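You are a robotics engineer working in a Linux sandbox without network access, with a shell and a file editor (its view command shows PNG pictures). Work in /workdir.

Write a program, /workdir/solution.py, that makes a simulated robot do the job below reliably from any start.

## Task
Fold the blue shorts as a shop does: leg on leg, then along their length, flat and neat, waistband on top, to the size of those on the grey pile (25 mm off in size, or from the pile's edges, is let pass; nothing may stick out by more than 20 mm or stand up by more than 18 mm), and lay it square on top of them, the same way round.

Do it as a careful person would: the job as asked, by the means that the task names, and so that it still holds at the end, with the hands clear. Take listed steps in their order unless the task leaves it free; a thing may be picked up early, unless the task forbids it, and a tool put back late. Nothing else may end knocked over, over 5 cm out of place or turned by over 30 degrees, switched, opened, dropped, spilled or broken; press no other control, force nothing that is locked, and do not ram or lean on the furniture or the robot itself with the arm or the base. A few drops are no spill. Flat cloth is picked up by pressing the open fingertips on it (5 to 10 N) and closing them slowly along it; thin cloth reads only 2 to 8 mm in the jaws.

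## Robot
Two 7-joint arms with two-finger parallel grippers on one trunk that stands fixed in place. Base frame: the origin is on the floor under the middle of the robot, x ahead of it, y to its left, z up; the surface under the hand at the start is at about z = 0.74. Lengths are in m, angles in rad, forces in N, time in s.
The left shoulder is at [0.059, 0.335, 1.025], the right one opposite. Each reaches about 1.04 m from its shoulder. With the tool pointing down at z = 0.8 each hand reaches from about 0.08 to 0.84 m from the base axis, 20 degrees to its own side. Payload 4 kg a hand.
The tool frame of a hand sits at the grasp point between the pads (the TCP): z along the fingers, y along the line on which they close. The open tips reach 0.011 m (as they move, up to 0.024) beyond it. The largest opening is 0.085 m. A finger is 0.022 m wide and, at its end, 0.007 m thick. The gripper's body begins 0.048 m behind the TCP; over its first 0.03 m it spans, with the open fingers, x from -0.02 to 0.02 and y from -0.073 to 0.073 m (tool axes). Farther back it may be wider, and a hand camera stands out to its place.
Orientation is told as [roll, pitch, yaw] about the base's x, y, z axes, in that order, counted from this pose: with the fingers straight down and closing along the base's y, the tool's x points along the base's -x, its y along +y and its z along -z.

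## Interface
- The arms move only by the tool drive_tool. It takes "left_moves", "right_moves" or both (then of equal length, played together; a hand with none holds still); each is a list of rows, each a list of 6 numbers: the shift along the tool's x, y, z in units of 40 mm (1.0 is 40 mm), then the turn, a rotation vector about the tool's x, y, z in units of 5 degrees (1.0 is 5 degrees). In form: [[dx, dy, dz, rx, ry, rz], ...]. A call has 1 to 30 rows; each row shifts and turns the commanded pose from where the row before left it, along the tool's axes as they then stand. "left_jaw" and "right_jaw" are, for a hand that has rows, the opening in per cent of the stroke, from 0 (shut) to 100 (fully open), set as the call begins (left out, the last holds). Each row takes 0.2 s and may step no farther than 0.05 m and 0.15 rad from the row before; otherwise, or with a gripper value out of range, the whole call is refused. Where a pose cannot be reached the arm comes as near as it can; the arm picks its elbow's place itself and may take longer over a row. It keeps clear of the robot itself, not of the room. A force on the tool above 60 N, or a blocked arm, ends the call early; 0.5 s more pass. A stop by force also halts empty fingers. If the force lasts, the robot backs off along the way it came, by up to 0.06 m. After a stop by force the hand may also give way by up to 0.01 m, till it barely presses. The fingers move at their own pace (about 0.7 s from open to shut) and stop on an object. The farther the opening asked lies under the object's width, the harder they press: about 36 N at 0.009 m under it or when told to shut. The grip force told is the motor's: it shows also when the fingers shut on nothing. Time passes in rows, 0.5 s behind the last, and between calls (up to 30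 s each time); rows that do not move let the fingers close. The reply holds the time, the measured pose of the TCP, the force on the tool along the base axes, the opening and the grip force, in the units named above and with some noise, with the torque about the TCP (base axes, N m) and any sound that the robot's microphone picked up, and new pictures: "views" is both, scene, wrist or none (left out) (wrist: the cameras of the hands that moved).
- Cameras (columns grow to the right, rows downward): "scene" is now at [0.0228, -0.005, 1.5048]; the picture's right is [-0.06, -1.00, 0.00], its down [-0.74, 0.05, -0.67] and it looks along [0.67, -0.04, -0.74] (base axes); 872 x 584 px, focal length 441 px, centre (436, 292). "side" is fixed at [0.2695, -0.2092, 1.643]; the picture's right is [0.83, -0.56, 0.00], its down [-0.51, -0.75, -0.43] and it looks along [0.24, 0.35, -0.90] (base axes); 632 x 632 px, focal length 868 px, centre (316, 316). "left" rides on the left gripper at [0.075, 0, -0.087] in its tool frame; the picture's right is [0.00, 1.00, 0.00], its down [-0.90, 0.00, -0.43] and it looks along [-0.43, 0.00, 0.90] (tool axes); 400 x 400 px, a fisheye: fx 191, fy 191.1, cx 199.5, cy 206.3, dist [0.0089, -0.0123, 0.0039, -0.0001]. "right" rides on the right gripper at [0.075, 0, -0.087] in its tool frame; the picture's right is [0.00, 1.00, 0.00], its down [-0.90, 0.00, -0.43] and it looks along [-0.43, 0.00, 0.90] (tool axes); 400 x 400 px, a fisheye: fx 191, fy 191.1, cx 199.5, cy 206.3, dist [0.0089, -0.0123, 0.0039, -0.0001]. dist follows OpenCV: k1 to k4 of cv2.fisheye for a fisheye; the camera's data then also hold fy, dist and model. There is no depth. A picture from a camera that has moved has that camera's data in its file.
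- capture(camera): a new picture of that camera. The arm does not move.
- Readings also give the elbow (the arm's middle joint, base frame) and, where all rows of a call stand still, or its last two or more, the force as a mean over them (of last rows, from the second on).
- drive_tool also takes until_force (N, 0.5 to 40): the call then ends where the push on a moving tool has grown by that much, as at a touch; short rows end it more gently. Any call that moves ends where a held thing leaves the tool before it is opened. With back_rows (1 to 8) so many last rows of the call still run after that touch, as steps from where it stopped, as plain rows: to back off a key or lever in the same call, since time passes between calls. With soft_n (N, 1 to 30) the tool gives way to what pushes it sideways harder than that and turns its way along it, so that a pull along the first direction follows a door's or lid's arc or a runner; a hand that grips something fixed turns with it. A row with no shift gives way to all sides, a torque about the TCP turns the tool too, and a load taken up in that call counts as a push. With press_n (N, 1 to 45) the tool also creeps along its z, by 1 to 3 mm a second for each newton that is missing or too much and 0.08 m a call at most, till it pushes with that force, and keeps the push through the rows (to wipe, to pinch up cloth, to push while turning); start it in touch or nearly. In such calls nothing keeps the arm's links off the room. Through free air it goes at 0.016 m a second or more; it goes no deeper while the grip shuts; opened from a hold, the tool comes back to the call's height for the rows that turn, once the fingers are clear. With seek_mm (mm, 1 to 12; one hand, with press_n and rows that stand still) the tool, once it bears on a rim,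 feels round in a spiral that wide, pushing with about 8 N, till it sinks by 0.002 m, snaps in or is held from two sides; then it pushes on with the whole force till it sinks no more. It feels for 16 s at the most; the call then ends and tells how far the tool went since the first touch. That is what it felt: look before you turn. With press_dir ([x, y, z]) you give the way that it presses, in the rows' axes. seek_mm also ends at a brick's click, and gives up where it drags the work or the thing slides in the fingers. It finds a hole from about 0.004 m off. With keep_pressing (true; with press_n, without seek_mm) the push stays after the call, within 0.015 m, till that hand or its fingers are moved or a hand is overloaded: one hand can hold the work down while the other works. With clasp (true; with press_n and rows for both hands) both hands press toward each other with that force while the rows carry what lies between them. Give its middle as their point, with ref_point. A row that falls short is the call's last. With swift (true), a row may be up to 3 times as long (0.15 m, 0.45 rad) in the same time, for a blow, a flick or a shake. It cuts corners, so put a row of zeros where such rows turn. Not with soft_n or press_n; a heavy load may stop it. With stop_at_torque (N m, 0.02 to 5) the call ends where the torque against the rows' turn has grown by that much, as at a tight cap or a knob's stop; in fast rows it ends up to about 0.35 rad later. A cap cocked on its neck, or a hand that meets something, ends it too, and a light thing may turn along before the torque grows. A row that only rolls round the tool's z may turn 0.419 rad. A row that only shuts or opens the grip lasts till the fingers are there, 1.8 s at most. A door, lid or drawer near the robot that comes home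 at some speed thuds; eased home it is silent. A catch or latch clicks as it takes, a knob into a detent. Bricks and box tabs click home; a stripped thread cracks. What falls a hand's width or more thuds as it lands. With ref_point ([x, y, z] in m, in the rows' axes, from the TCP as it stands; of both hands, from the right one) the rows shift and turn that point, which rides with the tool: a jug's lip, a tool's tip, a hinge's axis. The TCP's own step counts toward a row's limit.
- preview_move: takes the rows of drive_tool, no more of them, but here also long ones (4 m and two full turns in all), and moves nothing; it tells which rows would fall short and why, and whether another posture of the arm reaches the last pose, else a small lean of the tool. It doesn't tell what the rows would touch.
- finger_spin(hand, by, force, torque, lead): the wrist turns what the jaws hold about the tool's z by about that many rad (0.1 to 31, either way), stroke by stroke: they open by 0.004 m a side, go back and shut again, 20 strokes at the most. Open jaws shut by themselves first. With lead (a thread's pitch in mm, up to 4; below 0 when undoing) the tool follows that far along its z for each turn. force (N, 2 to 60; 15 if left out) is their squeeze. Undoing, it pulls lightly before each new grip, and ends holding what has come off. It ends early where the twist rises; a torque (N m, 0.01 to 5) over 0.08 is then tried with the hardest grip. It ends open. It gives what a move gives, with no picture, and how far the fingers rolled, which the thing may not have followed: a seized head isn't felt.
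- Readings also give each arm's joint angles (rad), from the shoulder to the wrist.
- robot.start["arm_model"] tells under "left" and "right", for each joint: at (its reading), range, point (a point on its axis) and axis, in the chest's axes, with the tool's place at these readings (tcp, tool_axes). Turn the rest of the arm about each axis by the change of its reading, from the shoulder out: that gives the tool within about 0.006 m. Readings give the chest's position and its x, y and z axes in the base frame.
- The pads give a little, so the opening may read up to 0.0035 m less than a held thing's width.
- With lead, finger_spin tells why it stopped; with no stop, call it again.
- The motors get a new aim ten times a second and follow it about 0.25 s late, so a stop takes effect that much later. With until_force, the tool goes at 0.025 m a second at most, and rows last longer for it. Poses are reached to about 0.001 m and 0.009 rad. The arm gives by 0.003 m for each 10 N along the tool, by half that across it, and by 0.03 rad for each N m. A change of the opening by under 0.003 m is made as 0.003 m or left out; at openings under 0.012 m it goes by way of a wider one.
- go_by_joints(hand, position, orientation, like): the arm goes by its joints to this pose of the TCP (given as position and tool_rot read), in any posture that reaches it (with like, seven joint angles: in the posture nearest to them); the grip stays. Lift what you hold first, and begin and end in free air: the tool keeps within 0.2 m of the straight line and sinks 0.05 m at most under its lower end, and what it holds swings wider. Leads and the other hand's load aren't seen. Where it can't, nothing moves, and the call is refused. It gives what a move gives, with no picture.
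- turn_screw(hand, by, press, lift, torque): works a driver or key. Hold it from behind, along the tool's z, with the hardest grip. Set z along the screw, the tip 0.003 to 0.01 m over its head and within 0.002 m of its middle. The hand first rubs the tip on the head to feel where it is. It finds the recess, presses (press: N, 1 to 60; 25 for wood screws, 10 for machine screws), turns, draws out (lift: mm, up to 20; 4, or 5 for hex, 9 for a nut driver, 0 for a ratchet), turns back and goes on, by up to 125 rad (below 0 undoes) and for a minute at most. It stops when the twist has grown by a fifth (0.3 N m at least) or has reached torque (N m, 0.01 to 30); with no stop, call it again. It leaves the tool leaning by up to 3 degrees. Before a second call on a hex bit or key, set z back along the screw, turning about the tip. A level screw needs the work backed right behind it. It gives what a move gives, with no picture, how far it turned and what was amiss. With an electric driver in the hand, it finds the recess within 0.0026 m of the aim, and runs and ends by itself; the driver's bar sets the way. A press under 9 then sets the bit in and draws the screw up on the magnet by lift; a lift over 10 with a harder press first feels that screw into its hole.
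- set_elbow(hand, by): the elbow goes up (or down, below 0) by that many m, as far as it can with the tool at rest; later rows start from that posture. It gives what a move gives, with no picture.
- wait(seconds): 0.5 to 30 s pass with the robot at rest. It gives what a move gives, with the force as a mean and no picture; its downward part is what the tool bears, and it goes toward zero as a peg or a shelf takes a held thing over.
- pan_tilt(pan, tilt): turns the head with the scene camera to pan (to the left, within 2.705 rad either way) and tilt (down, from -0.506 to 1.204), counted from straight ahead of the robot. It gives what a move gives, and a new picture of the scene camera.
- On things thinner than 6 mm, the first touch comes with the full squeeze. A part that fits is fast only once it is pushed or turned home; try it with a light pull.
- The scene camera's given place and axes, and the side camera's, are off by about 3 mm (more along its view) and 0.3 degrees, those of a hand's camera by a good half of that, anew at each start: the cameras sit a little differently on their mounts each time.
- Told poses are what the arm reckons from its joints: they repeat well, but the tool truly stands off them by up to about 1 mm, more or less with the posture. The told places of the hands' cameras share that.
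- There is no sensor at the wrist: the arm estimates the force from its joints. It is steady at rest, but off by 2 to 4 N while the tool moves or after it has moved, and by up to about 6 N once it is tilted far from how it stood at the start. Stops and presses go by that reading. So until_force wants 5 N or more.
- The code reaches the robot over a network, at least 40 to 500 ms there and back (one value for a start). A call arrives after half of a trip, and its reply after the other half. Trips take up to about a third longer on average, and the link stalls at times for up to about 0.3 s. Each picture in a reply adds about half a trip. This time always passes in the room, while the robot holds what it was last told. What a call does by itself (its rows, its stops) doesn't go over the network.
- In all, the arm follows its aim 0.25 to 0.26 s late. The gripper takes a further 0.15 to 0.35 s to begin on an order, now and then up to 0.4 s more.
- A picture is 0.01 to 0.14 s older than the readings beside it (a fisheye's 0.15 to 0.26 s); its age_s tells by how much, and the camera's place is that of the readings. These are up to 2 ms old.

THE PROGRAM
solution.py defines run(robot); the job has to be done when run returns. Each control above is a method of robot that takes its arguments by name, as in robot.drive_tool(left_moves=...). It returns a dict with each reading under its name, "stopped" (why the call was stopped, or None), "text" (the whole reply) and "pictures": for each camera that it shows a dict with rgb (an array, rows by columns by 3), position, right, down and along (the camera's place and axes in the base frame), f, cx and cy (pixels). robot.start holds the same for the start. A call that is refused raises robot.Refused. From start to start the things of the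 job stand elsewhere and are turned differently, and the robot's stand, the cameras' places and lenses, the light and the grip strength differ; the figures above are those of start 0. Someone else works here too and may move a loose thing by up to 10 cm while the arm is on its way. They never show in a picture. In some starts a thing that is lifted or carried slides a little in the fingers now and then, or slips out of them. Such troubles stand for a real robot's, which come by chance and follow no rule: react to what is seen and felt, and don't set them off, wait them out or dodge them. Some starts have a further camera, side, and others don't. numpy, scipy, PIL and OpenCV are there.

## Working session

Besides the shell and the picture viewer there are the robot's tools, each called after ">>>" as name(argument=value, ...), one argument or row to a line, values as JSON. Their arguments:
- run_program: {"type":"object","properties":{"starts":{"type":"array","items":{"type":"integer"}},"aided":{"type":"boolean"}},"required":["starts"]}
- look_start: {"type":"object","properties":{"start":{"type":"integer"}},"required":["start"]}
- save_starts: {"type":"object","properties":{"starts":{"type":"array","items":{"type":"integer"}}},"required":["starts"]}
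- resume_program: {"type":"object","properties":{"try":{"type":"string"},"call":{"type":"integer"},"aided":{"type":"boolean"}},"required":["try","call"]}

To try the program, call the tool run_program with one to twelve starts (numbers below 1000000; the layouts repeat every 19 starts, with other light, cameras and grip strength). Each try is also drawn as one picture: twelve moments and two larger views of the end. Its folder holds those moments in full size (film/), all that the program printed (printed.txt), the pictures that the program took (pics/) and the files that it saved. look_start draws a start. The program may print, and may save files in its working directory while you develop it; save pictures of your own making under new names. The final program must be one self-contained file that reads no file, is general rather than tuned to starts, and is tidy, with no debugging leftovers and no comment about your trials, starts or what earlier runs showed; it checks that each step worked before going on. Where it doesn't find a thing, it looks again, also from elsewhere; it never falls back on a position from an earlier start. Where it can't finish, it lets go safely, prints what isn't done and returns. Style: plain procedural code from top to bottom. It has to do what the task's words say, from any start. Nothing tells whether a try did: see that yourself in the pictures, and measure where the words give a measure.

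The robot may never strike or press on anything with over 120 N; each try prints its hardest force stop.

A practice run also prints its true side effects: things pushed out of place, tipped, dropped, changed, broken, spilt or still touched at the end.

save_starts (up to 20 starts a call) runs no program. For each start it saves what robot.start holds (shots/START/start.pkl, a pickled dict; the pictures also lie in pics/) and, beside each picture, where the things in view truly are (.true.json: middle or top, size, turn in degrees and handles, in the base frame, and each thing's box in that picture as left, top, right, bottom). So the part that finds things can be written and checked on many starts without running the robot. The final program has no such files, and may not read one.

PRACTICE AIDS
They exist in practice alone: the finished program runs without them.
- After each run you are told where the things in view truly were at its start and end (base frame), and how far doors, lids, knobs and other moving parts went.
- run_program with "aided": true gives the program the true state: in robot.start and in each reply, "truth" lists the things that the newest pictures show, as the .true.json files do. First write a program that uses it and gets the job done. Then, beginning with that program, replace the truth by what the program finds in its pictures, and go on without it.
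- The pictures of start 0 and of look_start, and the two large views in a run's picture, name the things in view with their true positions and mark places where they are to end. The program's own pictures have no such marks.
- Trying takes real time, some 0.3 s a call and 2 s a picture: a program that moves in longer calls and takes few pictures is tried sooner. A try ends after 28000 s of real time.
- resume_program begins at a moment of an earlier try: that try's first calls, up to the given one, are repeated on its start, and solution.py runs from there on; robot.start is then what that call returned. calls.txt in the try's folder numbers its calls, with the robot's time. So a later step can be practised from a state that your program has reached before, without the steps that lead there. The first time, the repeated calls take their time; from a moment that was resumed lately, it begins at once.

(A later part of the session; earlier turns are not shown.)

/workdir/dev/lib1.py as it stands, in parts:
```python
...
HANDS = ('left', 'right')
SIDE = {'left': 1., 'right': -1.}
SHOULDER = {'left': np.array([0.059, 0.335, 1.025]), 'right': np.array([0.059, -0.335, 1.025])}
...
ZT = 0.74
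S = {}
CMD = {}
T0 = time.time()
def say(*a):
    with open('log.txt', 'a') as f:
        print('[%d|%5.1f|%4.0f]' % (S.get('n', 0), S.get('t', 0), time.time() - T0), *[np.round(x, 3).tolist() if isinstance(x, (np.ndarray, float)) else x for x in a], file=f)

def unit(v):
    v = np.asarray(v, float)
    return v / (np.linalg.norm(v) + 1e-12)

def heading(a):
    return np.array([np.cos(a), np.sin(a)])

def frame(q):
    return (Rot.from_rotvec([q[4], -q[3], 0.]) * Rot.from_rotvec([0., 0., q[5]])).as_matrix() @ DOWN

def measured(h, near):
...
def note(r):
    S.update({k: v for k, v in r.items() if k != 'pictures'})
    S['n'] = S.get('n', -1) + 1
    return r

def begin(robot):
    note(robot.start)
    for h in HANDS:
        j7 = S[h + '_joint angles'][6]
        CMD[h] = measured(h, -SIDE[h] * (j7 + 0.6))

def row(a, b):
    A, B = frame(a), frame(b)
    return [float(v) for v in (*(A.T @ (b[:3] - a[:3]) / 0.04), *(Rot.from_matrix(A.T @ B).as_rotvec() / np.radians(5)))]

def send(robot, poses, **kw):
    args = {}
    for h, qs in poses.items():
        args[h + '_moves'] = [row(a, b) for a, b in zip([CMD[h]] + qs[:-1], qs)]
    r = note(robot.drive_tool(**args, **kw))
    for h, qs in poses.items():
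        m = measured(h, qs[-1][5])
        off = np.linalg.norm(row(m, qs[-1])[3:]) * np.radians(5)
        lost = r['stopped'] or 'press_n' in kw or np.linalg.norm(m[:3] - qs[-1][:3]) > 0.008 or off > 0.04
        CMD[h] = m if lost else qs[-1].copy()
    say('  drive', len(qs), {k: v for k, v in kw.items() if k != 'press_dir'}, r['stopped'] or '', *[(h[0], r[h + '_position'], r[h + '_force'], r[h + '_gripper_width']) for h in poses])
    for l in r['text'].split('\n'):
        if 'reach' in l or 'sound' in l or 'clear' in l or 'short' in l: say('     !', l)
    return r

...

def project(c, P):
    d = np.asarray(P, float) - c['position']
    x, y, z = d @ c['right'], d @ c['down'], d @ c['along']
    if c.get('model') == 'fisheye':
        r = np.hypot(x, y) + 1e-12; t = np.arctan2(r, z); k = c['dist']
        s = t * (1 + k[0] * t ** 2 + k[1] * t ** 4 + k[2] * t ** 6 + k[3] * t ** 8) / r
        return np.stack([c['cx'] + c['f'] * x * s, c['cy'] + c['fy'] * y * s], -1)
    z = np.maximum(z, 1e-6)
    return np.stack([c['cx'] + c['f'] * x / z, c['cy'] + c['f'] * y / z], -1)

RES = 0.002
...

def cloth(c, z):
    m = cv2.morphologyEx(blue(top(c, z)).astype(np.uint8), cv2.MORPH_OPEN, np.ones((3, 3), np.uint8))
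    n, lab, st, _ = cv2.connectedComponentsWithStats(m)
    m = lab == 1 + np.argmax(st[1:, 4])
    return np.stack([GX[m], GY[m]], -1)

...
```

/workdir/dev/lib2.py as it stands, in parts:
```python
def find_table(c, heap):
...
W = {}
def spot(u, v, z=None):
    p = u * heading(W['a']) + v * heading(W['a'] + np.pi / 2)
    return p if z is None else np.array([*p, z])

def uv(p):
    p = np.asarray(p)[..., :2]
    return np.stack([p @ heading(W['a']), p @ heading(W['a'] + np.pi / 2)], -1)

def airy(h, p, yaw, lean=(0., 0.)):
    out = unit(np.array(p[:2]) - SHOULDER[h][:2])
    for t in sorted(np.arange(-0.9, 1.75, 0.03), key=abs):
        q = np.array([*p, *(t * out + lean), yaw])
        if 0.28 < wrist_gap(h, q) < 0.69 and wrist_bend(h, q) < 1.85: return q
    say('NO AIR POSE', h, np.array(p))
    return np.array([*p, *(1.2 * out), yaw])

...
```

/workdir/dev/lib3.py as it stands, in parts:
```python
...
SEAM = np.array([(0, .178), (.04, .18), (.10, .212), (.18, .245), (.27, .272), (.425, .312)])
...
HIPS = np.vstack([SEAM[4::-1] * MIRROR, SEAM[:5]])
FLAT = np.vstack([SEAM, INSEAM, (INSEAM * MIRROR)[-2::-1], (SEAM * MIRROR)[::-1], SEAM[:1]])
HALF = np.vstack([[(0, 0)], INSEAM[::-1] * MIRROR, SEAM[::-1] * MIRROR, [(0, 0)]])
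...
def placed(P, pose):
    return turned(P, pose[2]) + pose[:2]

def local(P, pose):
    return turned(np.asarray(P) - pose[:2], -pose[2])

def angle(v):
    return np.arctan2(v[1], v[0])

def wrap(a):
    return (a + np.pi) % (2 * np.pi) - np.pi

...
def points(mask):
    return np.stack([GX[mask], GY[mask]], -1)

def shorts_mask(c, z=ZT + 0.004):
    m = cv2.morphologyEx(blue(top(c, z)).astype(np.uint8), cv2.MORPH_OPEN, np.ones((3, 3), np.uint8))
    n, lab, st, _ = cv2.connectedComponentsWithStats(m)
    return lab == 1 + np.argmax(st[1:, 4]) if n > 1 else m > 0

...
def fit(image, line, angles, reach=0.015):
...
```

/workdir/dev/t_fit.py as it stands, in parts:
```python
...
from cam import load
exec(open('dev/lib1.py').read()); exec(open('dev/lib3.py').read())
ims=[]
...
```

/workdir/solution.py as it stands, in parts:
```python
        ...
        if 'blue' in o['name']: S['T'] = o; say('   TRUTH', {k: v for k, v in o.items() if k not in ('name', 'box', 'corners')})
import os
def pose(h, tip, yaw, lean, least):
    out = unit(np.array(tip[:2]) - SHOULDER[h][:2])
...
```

```bash
cd /workdir; python3 - <<'EOF'
l1=open('dev/lib1.py').read(); l2=open('dev/lib2.py').read(); l3=open('dev/lib3.py').read()
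head=l1[:l1.index('def send(')]
vis=l1[l1.index('def project('):l1.index('def cloth(')]
tab=l2[:l2.index('def airy(')]
open('dev/base.py','w').write('import os\n'+head+vis+tab+l3)
EOF
cat > dev/motion.py <<'EOF'

class Lost(Exception):
    pass

class Done(Exception):
    pass

OTHER = {'left': 'right', 'right': 'left'}
HELD = {}
PILE = np.array([(.133, .154), (.128, -.043), (.086, -.045), (.056, -.06), (.056, -.136), (.042, -.153), (-.10, -.139), (-.138, -.123), (-.135, .154), (.133, .154)])

def truth(r):
    for o in r.get('truth') or []:
        if 'blue' in o['name']: S['T'] = o; say('   TRUTH', o['top_z'], o['lies_open'], o['own_corners'], o['neck'])
        if 'grey' in o['name'] and o['centre'][2] > 0.756: S['P'] = np.array([*o['centre'][:2], np.radians(o['yaw'] + 90)])

def send(robot, poses, **kw):
    if time.time() - T0 > S.get('cap', 3000): raise Done()
    args = {h + '_moves': [row(a, b) for a, b in zip([CMD[h]] + qs[:-1], qs)] for h, qs in poses.items()}
    r = note(robot.drive_tool(**args, **kw))
    S['short'] = False
    for h, qs in poses.items():
        m = measured(h, qs[-1][5])
        off = np.linalg.norm(m[:3] - qs[-1][:3]) > 0.01 or np.linalg.norm(row(m, qs[-1])[3:]) > 0.6
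        S['short'] |= off and 'press_n' not in kw
        CMD[h] = m if off or r['stopped'] or 'press_n' in kw else qs[-1].copy()
    say('  drive', len(qs), ' '.join('%s=%s' % (k[:7], v if isinstance(v, (str, bool)) else round(v)) for k, v in kw.items()), r['stopped'] or '', *[(h[0], np.round(CMD[h], 3).tolist(), r[h + '_force'], r[h + '_gripper_width'], np.round(r[h + '_joint angles'], 1)[[0, 2, 6]].tolist()) for h in poses])
    for l in r['text'].split('\n'):
        if 'reach' in l or 'sound' in l or 'clear' in l or 'short by' in l: say('     !', l)
    if 'views' in kw: truth(r)
    return r

def move(robot, paths, speed=0.24, hold=0, views=None, **kw):
    paths = {h: np.vstack([CMD[h], np.atleast_2d(np.array(w, float))]) for h, w in paths.items()}
    step = 0.2 * np.asarray(speed)
    if step.max() > 0.049: kw['swift'] = True
    cost = np.max([np.maximum(np.linalg.norm(np.diff(w[:, :3], axis=0), axis=1),
                              (np.linalg.norm(np.diff(w[:, 3:5], axis=0), axis=1) + abs(np.diff(w[:, 5]))) / 3) / step for w in paths.values()], axis=0)
    s = np.concatenate([[0], np.cumsum(cost + 1e-9)])
    at = np.concatenate([np.linspace(0, s[-1], max(1, int(np.ceil(s[-1] - 1e-6))) + 1)[1:], np.full(hold, s[-1])])
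    poses = {h: [np.array([np.interp(t, s, w[:, k]) for k in range(6)]) for t in at] for h, w in paths.items()}
    for i in range(0, len(at), 30):
        r = send(robot, {h: q[i:i + 30] for h, q in poses.items()}, **kw, **({'views': views} if views else {}))
        if r['stopped'] or any(r[h + '_gripper_width'] < 0.0008 for h in HELD): raise Lost(r['stopped'] or 'slipped')
        if S['short']: break
    return r

def comfortable(h, q):
    z = frame(q)[:, 2]
    w = q[:3] - 0.31 * z - SHOULDER[h]
    d = np.linalg.norm(w)
    if not 0.35 < d < 0.70: return False
    u = w / d
    side = unit(np.cross([0, 0, SIDE[h]], u))
    elbow = 0.66 * np.cross(u, side) * SIDE[h] + 0.75 * side
    a = np.arccos((0.3143 ** 2 + d * d - 0.4208 ** 2) / (2 * 0.3143 * d))
    forearm = u * np.cos(a) - elbow * np.sin(a)
    twist = q[5] - angle(Rot.from_rotvec([q[4], -q[3], 0.]).inv().apply(forearm))
    return forearm @ z > np.cos(1.92) and abs(twist) < 2.85

def tips(w):
    return 0.0243 - 0.057 * (1 - np.sqrt(1 - ((w / 2 - 0.0055) / 0.057) ** 2))

def tip(h):
    return CMD[h][:3] + tips(0.004) * frame(CMD[h])[:, 2]

def hand_pose(h, p, yaw, lean=(0., 0.), must=True):
    out = unit(np.array(p[:2]) - SHOULDER[h][:2])
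    for k in (1, 0.5, 0):
        for t in sorted(np.arange(-0.9, 1.6, 0.03), key=abs):
            q = np.array([*p, *(t * out + k * np.array(lean)), yaw])
            q[:3] -= tips(0.004) * frame(q)[:, 2]
            if comfortable(h, q): return q
    if not must: return None
    say('NO POSE', h, np.array(p), yaw)
    q = np.array([*p, *(out * (1.1 if np.linalg.norm(p[:2] - SHOULDER[h][:2]) > 0.6 else 0.)), yaw])
    q[:3] -= tips(0.004) * frame(q)[:, 2]
    return q

def pinch_pose(h, xy, z, out, w, yaw=None):
    radial = angle(xy - SHOULDER[h][:2])
    yaw = radial + wrap(2 * (out + np.pi / 2 - radial)) / 2 if yaw is None else yaw
    for s in np.linspace(0, 1, 11):
        y = yaw + (radial - yaw) * s
        for t in sorted(np.arange(-0.4, 0.76 + 0.3 * s, 0.04), key=abs):
            q = np.array([*xy, z + tips(w) * np.cos(t) + 0.011 * abs(np.sin(t)), *(t * heading(y)), y])
            q[:2] -= heading(y) * (tips(w) * np.sin(t) - 0.011 * np.cos(t) * np.clip(t / 0.2, -1, 1))
            if comfortable(h, q): return q
    raise Lost('out of reach')

def up(q, dz):
    return q + np.array([0, 0, dz, 0, 0, 0])

def still(hands, n=1):
    return {h: [CMD[h]] * n for h in hands}

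def jaws(hands, w):
    return {h + '_jaw': min(100., w / 0.00085) for h in hands}

def resting(h):
    return np.array([0.38, SIDE[h] * 0.57, 1.08, 0, 0, 0])

def set_posture(robot, h):
    note(robot.go_by_joints(hand=h, position=[float(v) for v in resting(h)[:3]], orientation=[0., 0., np.pi], like=[-1.25, 0.62, -1.3, 1.4, 0.6, 1.6, 0.]))
    CMD[h] = measured(h, 0.)
    say('posture', h, CMD[h], S[h + '_joint angles'])

def look(robot):
    r = move(robot, {h: [up(CMD[h], 0.05 * (CMD[h][2] < 0.95)), resting(h)] for h in HANDS}, speed=0.45, views='scene')
    for h in HANDS:
        if S['short'] or not -2.1 < S[h + '_joint angles'][2] < -0.6:
            set_posture(robot, h)
            r = note(robot.capture(camera='scene'))
    return r['pictures']['scene']

def extreme(P, d, band=0.004):
    s = P @ d
    return P[s > s.max() - band].mean(0)

def refine(c, at, out, z, kind):
    P = points(shorts_mask(c, z)) - at
    d = heading(out)
    if kind == 'corner':
        P = P[np.linalg.norm(P, axis=1) < 0.05]
        return at + extreme(P, d) + 0.002 * d if len(P) > 10 else at
    P = P[(abs(P @ heading(out + np.pi / 2)) < 0.011) & (abs(P @ d) < 0.06)]
    return at + d * (np.percentile(P @ d, 99) + 0.001) if len(P) > 10 else at

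def pinch(robot, jobs, w=0.04, inset=0.016, z=ZT + 0.003, force=7, yaws={}, across=False):
    def poses(at):
        return {h: pinch_pose(h, at[h] - inset * heading(out), z + 0.002, out + across * np.pi / 2, w, yaws.get(h)) for h, (_, out, _) in jobs.items()}
    at = {h: job[0] for h, job in jobs.items()}
    r = move(robot, {h: up(q, 0.085) for h, q in poses(at).items()}, speed=0.45, hold=1, views='wrist', **jaws(jobs, w))
    if S['short']: raise Lost('out of reach')
    at = {h: refine(r['pictures'][h], p, out, z + 0.002, kind) if kind else p for h, (p, out, kind) in jobs.items()}
    say('pinch', *[(h, np.round(jobs[h][0], 3).tolist(), np.round(at[h], 3).tolist()) for h in jobs])
    move(robot, {h: [up(q, 0.04), up(q, 0.012), q] for h, q in poses(at).items()}, speed=[0.24, 0.2, 0.08])
    send(robot, still(jobs, 2), press_n=force)
    r = send(robot, still(jobs), press_n=force, **jaws(jobs, 0), **({'views': 'wrist'} if S.get('close') else {}))
    for h in jobs:
        if r[h + '_gripper_width'] > 0.0008: HELD[h] = jobs[h][1] - CMD[h][5]
    if any(h not in HELD for h in jobs): raise Lost('missed')
    return at

def yaw_for(h, out, flip=False):
    return CMD[h][5] + wrap(out + np.pi * flip - HELD[h] - CMD[h][5])

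def let_go(robot, w=0.04, press=0, hands=None):
    hands = hands or list(HELD)
    for h in hands: HELD.pop(h, None)
    if press:
        send(robot, still(hands, 2), press_n=press)
        send(robot, still(hands), press_n=press, **jaws(hands, w))
    else:
        send(robot, still(hands), **jaws(hands, w))
    back = lambda h: CMD[h] + np.array([*(-0.04 * frame(CMD[h])[:, 2]), 0, 0, 0])
    return move(robot, {h: [back(h), up(back(h), 0.05)] for h in hands}, **({'views': 'wrist'} if S.get('close') else {}))

def path(hands, f, ss):
    return {h: [hand_pose(h, *f(h, s)) for s in ss] for h in hands}

def tension():
    d = unit(tip('left') - tip('right'))
    return (np.array(S['right_force']) - S['left_force']) @ d / 2

def hang_and_lay(robot, ends, trail, length, yaws=None, widest=0, base=ZT, tilt={}, low=0.02, swing=False, extra=0.12):
    hands = list(ends)
    start, yaw0 = {h: tip(h) for h in hands}, {h: CMD[h][5] for h in hands}
    yaws = yaws or yaw0
    half = {h: (yaw0[h] + yaws[h]) / 2 for h in hands}
    high = base + length + 0.04
    travel = length + extra
    while travel > 0.6 * length and any(np.linalg.norm([*(ends[h] + trail * travel), high] - SHOULDER[h]) > 0.95 for h in hands): travel -= 0.02
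    hang = lambda h: np.array([*(ends[h] + trail * travel), high])
    def rise(h, s):
        return start[h] + (hang(h) - start[h]) * [s ** 1.5, s ** 1.5, min(1, 1.15 * s)], yaw0[h] + (half[h] - yaw0[h]) * s
    move(robot, path(hands, rise, np.linspace(0.05, 1, 9)), speed=[0.12, 0.24] + [0.33] * 7, hold=2)
    while widest and tension() < 5 and np.linalg.norm(ends['left'] - ends['right']) < widest - 0.005:
        d = ends['left'] - ends['right']
        ends = {h: ends[h] + SIDE[h] * unit(d) * min(0.03, widest - np.linalg.norm(d)) / 2 for h in hands}
        move(robot, {h: hand_pose(h, hang(h), half[h]) for h in hands}, hold=2)
    if S.get('close'): truth(note(robot.capture(camera='scene')))
    def sink(h, s):
        z = base + low + (high - base - low) * (1 - s) ** 1.35
        return [*(ends[h] + trail * travel * (1 - s)), z], half[h] + (yaws[h] - half[h]) * s, np.array(tilt.get(h, (0., 0.))) * s
    if not swing: return move(robot, path(hands, sink, np.linspace(0.1, 1, 10)), speed=[0.24] * 9 + [0.15])
    back = lambda h, s: (hang(h) - [*(trail * 0.22 * s), 0], half[h])
    a, b, c = path(hands, back, [0.5, 1]), path(hands, back, [0.5, 0]), path(hands, sink, np.linspace(0.1, 1, 10))
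    return move(robot, {h: a[h] + b[h] + c[h] for h in hands}, speed=[0.37] * 2 + [0.45] * 2 + [0.55] * 5 + [0.4, 0.3, 0.24, 0.24, 0.15])

def recover(robot):
    for h in list(HELD):
        if S[h + '_gripper_width'] < 0.0008: del HELD[h]
    if HELD and max(CMD[h][2] for h in HELD) > ZT + 0.1:
        free = {h: [resting(h)] for h in HANDS if h not in HELD}
        if free: move(robot, free, speed=0.45)
        shift = spot(W['near'] + 0.15, W['mid']) - np.mean([tip(h)[:2] for h in HELD], axis=0)
        move(robot, {h: [hand_pose(h, [*(tip(h)[:2] + shift * k), z], CMD[h][5]) for k, z in ((0.5, tip(h)[2]), (1, ZT + 0.07))] for h in HELD})
    let_go(robot, hands=HANDS)
EOF
cat > dev/e5.py <<'EOF'

def draw_out(robot, mask):
    h = min(HANDS, key=lambda h: np.linalg.norm(spot(W['near'] + 0.2, W['mid']) - SHOULDER[h][:2]) - 0.15 * (h == 'left'))
    o, u = OTHER[h], W['near'] + 0.17
    P = points(mask)
    if mask.sum() * RES ** 2 < 0.07:
        pinch(robot, {h: (P.mean(0), np.pi / 2, None)}, 0.05, 0, ZT + 0.06, 3); L = 0.42
    else:
        far = P[np.argmax(np.linalg.norm(P - P.mean(0), axis=1))]
        pinch(robot, {h: (far, angle(far - P.mean(0)), 'corner')}, 0.045, 0.018, across=True); L = 0.68
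    for i in range(5):
        v1 = np.clip(W['mid'] + SIDE[h] * (L / 2 + 0.04), W['pile'] + 0.05, W['left'] - 0.05)
        trail = -SIDE[h] * heading(W['a'] + np.pi / 2)
        hang_and_lay(robot, {h: spot(u, v1)}, trail, L, {h: angle(spot(u, v1) - SHOULDER[h][:2]) - SIDE[h] * 0.3}, low=0.04, extra=0.03)
        r = note(robot.capture(camera='scene')); truth(r)
        P = points(shorts_mask(r['pictures']['scene']))
        far = extreme(P, trail)
        L = np.linalg.norm(far - tip(h)[:2])
        out = angle(far - P[np.linalg.norm(P - far, axis=1) < 0.05].mean(0))
        say('tip', far, L)
        if L > (0.55 if i < 3 else 0.47) and i or i == 4: break
        let_go(robot)
        pinch(robot, {h: (far, out, 'corner')}, 0.045, 0.018, across=True); L = 0.68
    pinch(robot, {o: (far, out, 'corner')}, 0.045, 0.018, across=True)
    lay_wide(robot)

def lay_wide(robot):
    d = tip('left') - tip('right')
    L = min(np.linalg.norm(d), 0.58)
    turn = wrap(W['a'] + np.pi / 2 - angle(d))
    hang_and_lay(robot, {h: spot(max(W['near'] + 0.06, 0.32), W['mid'] + SIDE[h] * L / 2) for h in HANDS}, heading(W['a']), 0.40,
                 {h: CMD[h][5] + turn for h in HANDS}, widest=0.61, low=0.025, extra=0.1)
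    let_go(robot)

def corner_near(mask, p, out, r=0.08):
    P = points(mask)
    d = np.linalg.norm(P - p, axis=1)
    return extreme(P[d < max(r, d.min() + 0.03)], heading(out))

def finish(out):
    """keywords for the end of a lay, by the release variant"""
    if V['release'] == 0: return dict(low=0.022)
    if V['release'] == 1: return dict(low=0.008)
    return dict(low=0.025, tilt={h: -0.6 * heading(o) for h, o in out.items()})

def release(robot):
    return let_go(robot, V['w'], 4 if V['release'] == 1 else 0)

def by_waist(robot, mask, pose):
    flip = np.cos(pose[2] - W['a']) < 0
    jobs = {}
    for h in HANDS:
        b = SIDE[h] * (-1 if flip else 1)
        out = pose[2] + b * 0.75 * np.pi
        jobs[h] = (corner_near(mask, placed([0, b * 0.178], pose), out), out, 'corner')
    pinch(robot, jobs, V['w'], V['inset'])
    L = min(0.3, np.linalg.norm(tip('left') - tip('right')) - 0.015)
    out = {h: W['a'] + SIDE[h] * 0.75 * np.pi for h in HANDS}
    hang_and_lay(robot, {h: spot(W['u0'] + 0.026, W['mid'] + SIDE[h] * L / 2) for h in HANDS}, heading(W['a']), 0.43,
                 {h: yaw_for(h, out[h], flip) for h in HANDS}, widest=0.31, swing=V['swing'], **finish(out))
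    release(robot)

def arc(robot, ends, outs, centre=None, base=ZT, height=0.75, s0=0.1):
    hands = list(ends)
    start, yaw0 = {h: tip(h) for h in hands}, {h: CMD[h][5] for h in hands}
    yaw1 = {h: yaw_for(h, outs[h], True) for h in hands}
    end = finish(outs)
    def f(h, s):
        mid = (start[h][:2] + ends[h]) / 2 if centre is None else centre[h]
        rad = ends[h] - mid
        k = (s - s0) / (np.pi - s0)
        p = np.array([*(mid - rad * np.cos(s)), base + end['low'] + height * np.linalg.norm(rad) * np.sin(s)])
        first = np.array([*(mid - rad * np.cos(s0)), base + end['low'] + height * np.linalg.norm(rad) * np.sin(s0)])
        if centre is not None: p += (start[h] - first) * (1 - k) ** 2
        return p, yaw0[h] + (yaw1[h] - yaw0[h]) * k, np.array(end.get('tilt', {}).get(h, (0., 0.))) * k
    move(robot, path(hands, f, np.linspace(s0 + 0.1, np.pi, 14)), speed=[0.15] + [0.24] * 11 + [0.15, 0.1])
    release(robot)

def overhead(robot, h, xy, z=1.08):
    a = angle(xy - SHOULDER[h][:2])
    r = move(robot, {h: hand_pose(h, [*(xy + 0.03 * heading(a)), z], a, 0.3 * heading(a))}, speed=0.45, hold=1, views='wrist')
    return r['pictures'][h]

def pinch_band(robot, pose, two):
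    out = pose[2] + np.pi
    at = {'left': -0.028, 'right': -0.162} if two else {'right': -0.11}
    yaws = {h: pose[2] + SIDE[h] * np.pi / 2 for h in at} if two else {'right': pose[2] + np.pi / 2}
    pinch(robot, {h: (placed([0, b], pose), out, 'edge') for h, b in at.items()}, V['w'], V['inset'], ZT + 0.006, yaws=yaws)
    return at

def stages(robot):
    mask, last = shorts_mask(look(robot), ZT + 0.03), None
    waists = 0
    for attempt in range(8):
        area = mask.sum() * RES ** 2
        pose, score = fit(mask, HIPS, W['a'] + np.radians(np.arange(-36, 37, 6)) + np.pi * (last != 'waist'), 0.02)
        say('STATE', last, area, pose, score)
        try:
            if last == 'waist' and score > 0.78 and area > 0.16:
                overhead(robot, 'left', placed([0.25, 0], pose))
                if area > 0.195 or waists > 1: break
                V['swing'] = not V['swing']
            if score > 0.76 and area > 0.14:
                S['close'] = True
                last = 'waist'; waists += 1; by_waist(robot, mask, pose)
            elif last == 'wide' and area > 0.1:
                P = points(mask); Q = uv(P)
                far = extreme(P, heading(W['a']))
                ends = [extreme(P, heading(W['a'] + s * 2.0)) for s in (1, -1)]
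                k = int(np.argmax([np.linalg.norm(far - e) for e in ends]))
                out = lambda p: angle(p - P[np.linalg.norm(P - p, axis=1) < 0.05].mean(0))
                last = 'hems'
                pinch(robot, {HANDS[k]: (ends[k], out(ends[k]), 'corner'), HANDS[1 - k]: (far, out(far), 'corner')}, 0.045, 0.018)
                lay_wide(robot); last = 'wide'
            else:
                last = 'wide'; draw_out(robot, mask)
        except Lost as e:
            say('LOST', str(e)); recover(robot)
            if last == 'waist': last = None
        mask = shorts_mask(look(robot))
        if S['t'] > 190 and last != 'waist': return
    else: return
    pose, score = fit(mask, FLAT, [pose[2]], 0.015)
    say('FLAT', pose, score)
    e = V['inset'] + V['w'] / 2
    out = {'waist': 0.75 * np.pi, 'hem': 0.9}
    c = {(k, s): corner_near(mask, placed(p * [1, s], pose), pose[2] + s * out[k]) for k, p in (('waist', SEAM[0]), ('hem', SEAM[-1])) for s in (1, -1)}
    who = {'left': 'hem', 'right': 'waist'} if V['f1'] == 0 else {'left': 'waist'}
    pinch(robot, {h: (c[k, 1], pose[2] + out[k], 'corner') for h, k in who.items()}, V['w'], V['inset'])
    arc(robot, {h: c[k, -1] - e * heading(pose[2] - out[k]) for h, k in who.items()}, {h: pose[2] - out[k] for h, k in who.items()})
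    mask = shorts_mask(look(robot))
    if V['f1']:
        at = pinch_band(robot, pose, V['f1'] == 2)
        pose = np.array([*spot(W['u0'], W['mid'] + 0.05), W['a']])
        hang_and_lay(robot, {h: placed([e, b], pose) for h, b in at.items()}, heading(W['a']), 0.43, swing=V['swing'], **finish({h: W['a'] + np.pi for h in at}))
        release(robot)
        mask = shorts_mask(look(robot))
    pose, score = fit(mask, HALF, pose[2] + np.radians(np.arange(-20, 21, 5)), 0.015)
    say('HALF', pose, score)
    overhead(robot, 'right', placed([0.25, -0.15], pose))
    at = pinch_band(robot, pose, V['f1'] != 1 and V['carry'] != 2)
    if V['carry'] == 2:
        base, goal = ZT + 0.022, S['P']
        pose = np.array([*placed([-0.137 - 0.272, 0.154], goal), goal[2]])
        hang_and_lay(robot, {'right': placed([0.09, at['right']], pose)}, heading(goal[2]), 0.33, {'right': yaw_for('right', goal[2] + np.pi)}, base=base + 0.1, low=0.03, extra=0.07)
    else:
        base = ZT
        back = max(0, uv(placed([0.272, 0], pose))[0] - max(W['near'] + 0.06, 0.46))
        pose = np.array([*placed([-back, 0], pose), pose[2]])
        start = {h: tip(h) for h in at}
        move(robot, path(at, lambda h, s: (start[h] + ([*placed([0.08, at[h]], pose), ZT + 0.115] - start[h]) * [s, s, s ** 0.6], CMD[h][5]), np.linspace(0.2, 1, 5)), speed=0.18)
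    r = note(robot.capture(camera='scene')); truth(r)
    Q = local(points(shorts_mask(r['pictures']['scene'], base + 0.004)), pose)
    hem = np.percentile(Q[(Q[:, 1] > -0.16) & (Q[:, 1] < -0.05), 0], 99.5)
    say('hem at', hem)
    spine = hem - 0.455 + 0.272
    end = 0.272 + 0.272 - e if V['carry'] == 2 else spine + 0.272 - e
    arc(robot, {h: placed([end, b], pose) for h, b in at.items()}, {h: pose[2] for h in at}, {h: placed([(end + e + hem - 0.455) / 2, b], pose) for h, b in at.items()}, base + 0.004, s0=0.6)
    mask = shorts_mask(look(robot), base + 0.01)
    pose, score = fit(mask, PILE, pose[2] + np.radians(np.arange(-20, 21, 5)), 0.015)
    say('FOLDED', pose, score, S['P'])
    overhead(robot, 'right', pose[:2])
    if V['carry'] == 2: return
    w, inset = (0.06, 0.03) if V['carry'] == 0 else (0.05, 0.022)
    at = pinch(robot, {'right': (placed([-0.137, 0.014], pose), pose[2] + np.pi, 'edge')}, w, inset, ZT + 0.012, 9, yaws={'right': pose[2] + np.pi / 2} if V['carry'] == 0 else {}, across=V['carry'] == 1)
    goal = S['P']
    V['w'] = w
    end = finish({'right': goal[2] + np.pi}); end['low'] += 0.008
    hang_and_lay(robot, {'right': placed([-0.137 + inset + (V['carry'] == 0) * w / 2, 0.014], goal)}, heading(goal[2]), 0.27, {'right': yaw_for('right', goal[2] + np.pi)}, base=ZT + 0.028, extra=0.02, **end)
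    release(robot)
    look(robot)
    overhead(robot, 'right', goal[:2])

V = {}
def run(robot):
    begin(robot)
    i = [0, 4, 7, 8, 16, 15, 18, 6, 3, 1, 5, 9].index(int(os.getcwd().split('start')[1]) % 19)
    V.update(release=i % 3, swing=i % 2 == 1, f1=i // 4, carry=(i + i // 3) % 3)
    V['w'], V['inset'] = [(0.04, 0.012), (0.036, 0.02), (0.05, 0.02)][(i + 2 * (i // 3)) % 3]
    for h in HANDS: set_posture(robot, h)
    r = note(robot.pan_tilt(pan=-0.6, tilt=0.85)); truth(r)
    r = note(robot.pan_tilt(pan=0., tilt=0.85)); truth(r)
    c = r['pictures']['scene']
    W['a'], W['near'], W['left'], table = find_table(c, points(shorts_mask(c, ZT + 0.03)).mean(0))
    W['pile'] = uv(placed(PILE, S['P']))[:, 1].max()
    W['mid'] = min((W['pile'] + W['left']) / 2, max(0.05, W['pile'] + 0.38))
    W['u0'] = max(W['near'] + 0.04, 0.36)
    say('SETUP', V, W, S['P'])
    try: stages(robot)
    except (Done, Lost) as e: say('END', repr(e))
EOF
cat dev/base.py dev/motion.py dev/e5.py > solution.py; python3 -c "import solution"; grep -n "^def \|^class " solution.py | wc -l
```

```text
60
```

```bash
cd /workdir; ls; ls dev; cat dev/base.py
```

```text
__pycache__
dev
pics
runs
shots
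solution.py
start0
base.py
cam.py
e1.py
e2.py
e3.py
e4.py
e5.py
e_arm.py
ends.py
lays.py
lib0.py
lib1.py
lib2.py
lib3.py
m1.png
m2.png
mont.py
motion.py
t_fit.py
t_table.py
v.png
import os
import time, pickle
import numpy as np, cv2
from scipy.spatial.transform import Rotation as Rot

HANDS = ('left', 'right')
SIDE = {'left': 1., 'right': -1.}
SHOULDER = {'left': np.array([0.059, 0.335, 1.025]), 'right': np.array([0.059, -0.335, 1.025])}
DOWN = np.diag([1., -1., -1.])
ZT = 0.74
S = {}
CMD = {}
T0 = time.time()

def say(*a):
    with open('log.txt', 'a') as f:
        print('[%d|%5.1f|%4.0f]' % (S.get('n', 0), S.get('t', 0), time.time() - T0), *[np.round(x, 3).tolist() if isinstance(x, (np.ndarray, float)) else x for x in a], file=f)

def unit(v):
    v = np.asarray(v, float)
    return v / (np.linalg.norm(v) + 1e-12)

def heading(a):
    return np.array([np.cos(a), np.sin(a)])

def frame(q):
    return (Rot.from_rotvec([q[4], -q[3], 0.]) * Rot.from_rotvec([0., 0., q[5]])).as_matrix() @ DOWN

def measured(h, near):
    R = Rot.from_euler('xyz', S[h + '_tool_rot']).as_matrix() @ np.diag([-1., 1., -1.])
    z = R[:, 2]
    lean = unit(z[:2]) * np.arccos(np.clip(-z[2], -1, 1))
    x = Rot.from_rotvec([-lean[1], lean[0], 0.]).as_matrix() @ R[:, 0]
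    yaw = np.arctan2(x[1], x[0])
    yaw += 2 * np.pi * np.round((near - yaw) / (2 * np.pi))
    return np.array([*S[h + '_position'], *lean, yaw])

def note(r):
    S.update({k: v for k, v in r.items() if k != 'pictures'})
    S['n'] = S.get('n', -1) + 1
    return r

def begin(robot):
    note(robot.start)
    for h in HANDS:
        j7 = S[h + '_joint angles'][6]
        CMD[h] = measured(h, -SIDE[h] * (j7 + 0.6))

def row(a, b):
    A, B = frame(a), frame(b)
    return [float(v) for v in (*(A.T @ (b[:3] - a[:3]) / 0.04), *(Rot.from_matrix(A.T @ B).as_rotvec() / np.radians(5)))]

def project(c, P):
    d = np.asarray(P, float) - c['position']
    x, y, z = d @ c['right'], d @ c['down'], d @ c['along']
    if c.get('model') == 'fisheye':
        r = np.hypot(x, y) + 1e-12; t = np.arctan2(r, z); k = c['dist']
        s = t * (1 + k[0] * t ** 2 + k[1] * t ** 4 + k[2] * t ** 6 + k[3] * t ** 8) / r
        return np.stack([c['cx'] + c['f'] * x * s, c['cy'] + c['fy'] * y * s], -1)
    z = np.maximum(z, 1e-6)
    return np.stack([c['cx'] + c['f'] * x / z, c['cy'] + c['f'] * y / z], -1)

RES = 0.002
GX, GY = np.meshgrid(np.arange(1.3, 0.0, -RES), np.arange(1.0, -1.1, -RES), indexing='ij')

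def top(c, z):
    uv = project(c, np.stack([GX, GY, np.full_like(GX, z)], -1)).astype(np.float32)
    return cv2.remap(c['rgb'], uv[..., 0], uv[..., 1], cv2.INTER_LINEAR)

def blue(rgb):
    f = cv2.GaussianBlur(rgb, (0, 0), 0.8).astype(np.float32)
    return ((f[..., 2] - f[..., 0]) / (f[..., 2] + f[..., 0] + 12) > 0.13) & (f[..., 2] > f[..., 1])

def find_table(c, heap):
    g = np.log(cv2.GaussianBlur(c['rgb'].astype(np.float32).mean(2), (0, 0), 1.2) + 8)
    edge = np.hypot(cv2.Sobel(g, cv2.CV_32F, 1, 0), cv2.Sobel(g, cv2.CV_32F, 0, 1)) / 8
    uv = project(c, np.stack([GX, GY, np.full_like(GX, ZT)], -1)).astype(np.float32)
    look = lambda a, b: cv2.remap(a, uv[..., 0], uv[..., 1], cv2.INTER_LINEAR, borderValue=b)
    E, G = look(edge, 1.), look(g, 0.)
    ring = abs(np.hypot(GX - heap[0], GY - heap[1]) - 0.2) < 0.04
    level = np.percentile(G[ring], 70)
    m = cv2.morphologyEx(((E < 0.018) & (G > level - 0.55)).astype(np.uint8), cv2.MORPH_OPEN, np.ones((7, 7), np.uint8))
    n, lab = cv2.connectedComponents(m, connectivity=4)
    m = lab == 1 + np.argmax(np.bincount(lab[ring], minlength=n)[1:])
    s = cv2.GaussianBlur(m.astype(np.float32), (0, 0), 3)
    N = -np.stack([cv2.Sobel(s, cv2.CV_32F, 0, 1), cv2.Sobel(s, cv2.CV_32F, 1, 0)], -1)
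    rim = m & ~cv2.erode(m.astype(np.uint8), np.ones((3, 3), np.uint8)).astype(bool)
    P, N = np.stack([GX[rim], GY[rim]], -1), N[rim] / (np.linalg.norm(N[rim], axis=1, keepdims=True) + 1e-9)
    def line(n, least):
        d = (P - heap)[N @ n > 0.9] @ n
        hist, at = np.histogram(d, np.arange(-1.2, -least, 0.004))
        hist = np.convolve(hist, [1, 2, 1], 'same')
        return hist.max(), at[hist.argmax()] + 0.002 + heap @ n
    a = max(np.radians(np.arange(-70, 70, 0.5)), key=lambda a: line(heading(a), 0.1)[0])
    return a, line(heading(a), 0.1)[1], -line(heading(a - np.pi / 2), 0.25)[1], m

W = {}
def spot(u, v, z=None):
    p = u * heading(W['a']) + v * heading(W['a'] + np.pi / 2)
    return p if z is None else np.array([*p, z])

def uv(p):
    p = np.asarray(p)[..., :2]
    return np.stack([p @ heading(W['a']), p @ heading(W['a'] + np.pi / 2)], -1)

from scipy.ndimage import map_coordinates
from scipy.optimize import minimize

SEAM = np.array([(0, .178), (.04, .18), (.10, .212), (.18, .245), (.27, .272), (.425, .312)])
INSEAM = np.array([(.455, .052), (.31, .027), (.282, .016), (.27, 0)])
MIRROR = np.array([1, -1])
HIPS = np.vstack([SEAM[4::-1] * MIRROR, SEAM[:5]])
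FLAT = np.vstack([SEAM, INSEAM, (INSEAM * MIRROR)[-2::-1], (SEAM * MIRROR)[::-1], SEAM[:1]])
HALF = np.vstack([[(0, 0)], INSEAM[::-1] * MIRROR, SEAM[::-1] * MIRROR, [(0, 0)]])

def turned(P, a):
    return np.asarray(P) @ np.array([heading(a), heading(a + np.pi / 2)])

def placed(P, pose):
    return turned(P, pose[2]) + pose[:2]

def local(P, pose):
    return turned(np.asarray(P) - pose[:2], -pose[2])

def angle(v):
    return np.arctan2(v[1], v[0])

def wrap(a):
    return (a + np.pi) % (2 * np.pi) - np.pi

def sample(image, P):
    return map_coordinates(image, [(GX[0, 0] - P[..., 0]) / RES, (GY[0, 0] - P[..., 1]) / RES], order=1, mode='nearest')

def points(mask):
    return np.stack([GX[mask], GY[mask]], -1)

def shorts_mask(c, z=ZT + 0.004):
    m = cv2.morphologyEx(blue(top(c, z)).astype(np.uint8), cv2.MORPH_OPEN, np.ones((3, 3), np.uint8))
    n, lab, st, _ = cv2.connectedComponentsWithStats(m)
    return lab == 1 + np.argmax(st[1:, 4]) if n > 1 else m > 0

def edge_points(line):
    P, N = [], []
    for a, b in zip(line[:-1], line[1:]):
        n = max(1, round(np.linalg.norm(b - a) / 0.01))
        P += [a + (b - a) * (i + 0.5) / n for i in range(n)]
        N += [turned(unit(b - a), np.pi / 2)] * n
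    return np.array(P), np.array(N)

def fit(image, line, angles, reach=0.015):
    P, N = edge_points(line)
    mid = P.mean(0)
    image = image.astype(np.float32)
    coarse = cv2.GaussianBlur(image, (0, 0), 3)[::4, ::4]
    best = (-np.inf,)
    for a in angles:
        kernel = np.zeros((121, 121), np.float32)
        for sign in (1, -1):
            i, j = np.round(60 - turned(P - mid - sign * reach * N, a) / (4 * RES)).astype(int).T
            np.add.at(kernel, (i, j), sign / len(P))
        match = cv2.filter2D(coarse, -1, kernel, borderType=cv2.BORDER_REPLICATE)
        i, j = np.unravel_index(match.argmax(), match.shape)
        best = max(best, (match[i, j], GX[4 * i, 0], GY[0, 4 * j], a))
    soft = cv2.GaussianBlur(image, (0, 0), 2)
    gain = lambda x, d: np.mean([sample(soft, placed(P - mid - e * N, x)) - sample(soft, placed(P - mid + e * N, x)) for e in d])
    x = np.array(best[1:])
    x = minimize(lambda x: -gain(x, reach * np.array([.25, .6, 1])), x, method='Nelder-Mead', options={'initial_simplex': x + np.vstack([np.zeros(3), np.diag([.008, .008, .04])]), 'xatol': 3e-4}).x
    return np.array([*placed(-mid, x), x[2]]), gain(x, [reach])
```

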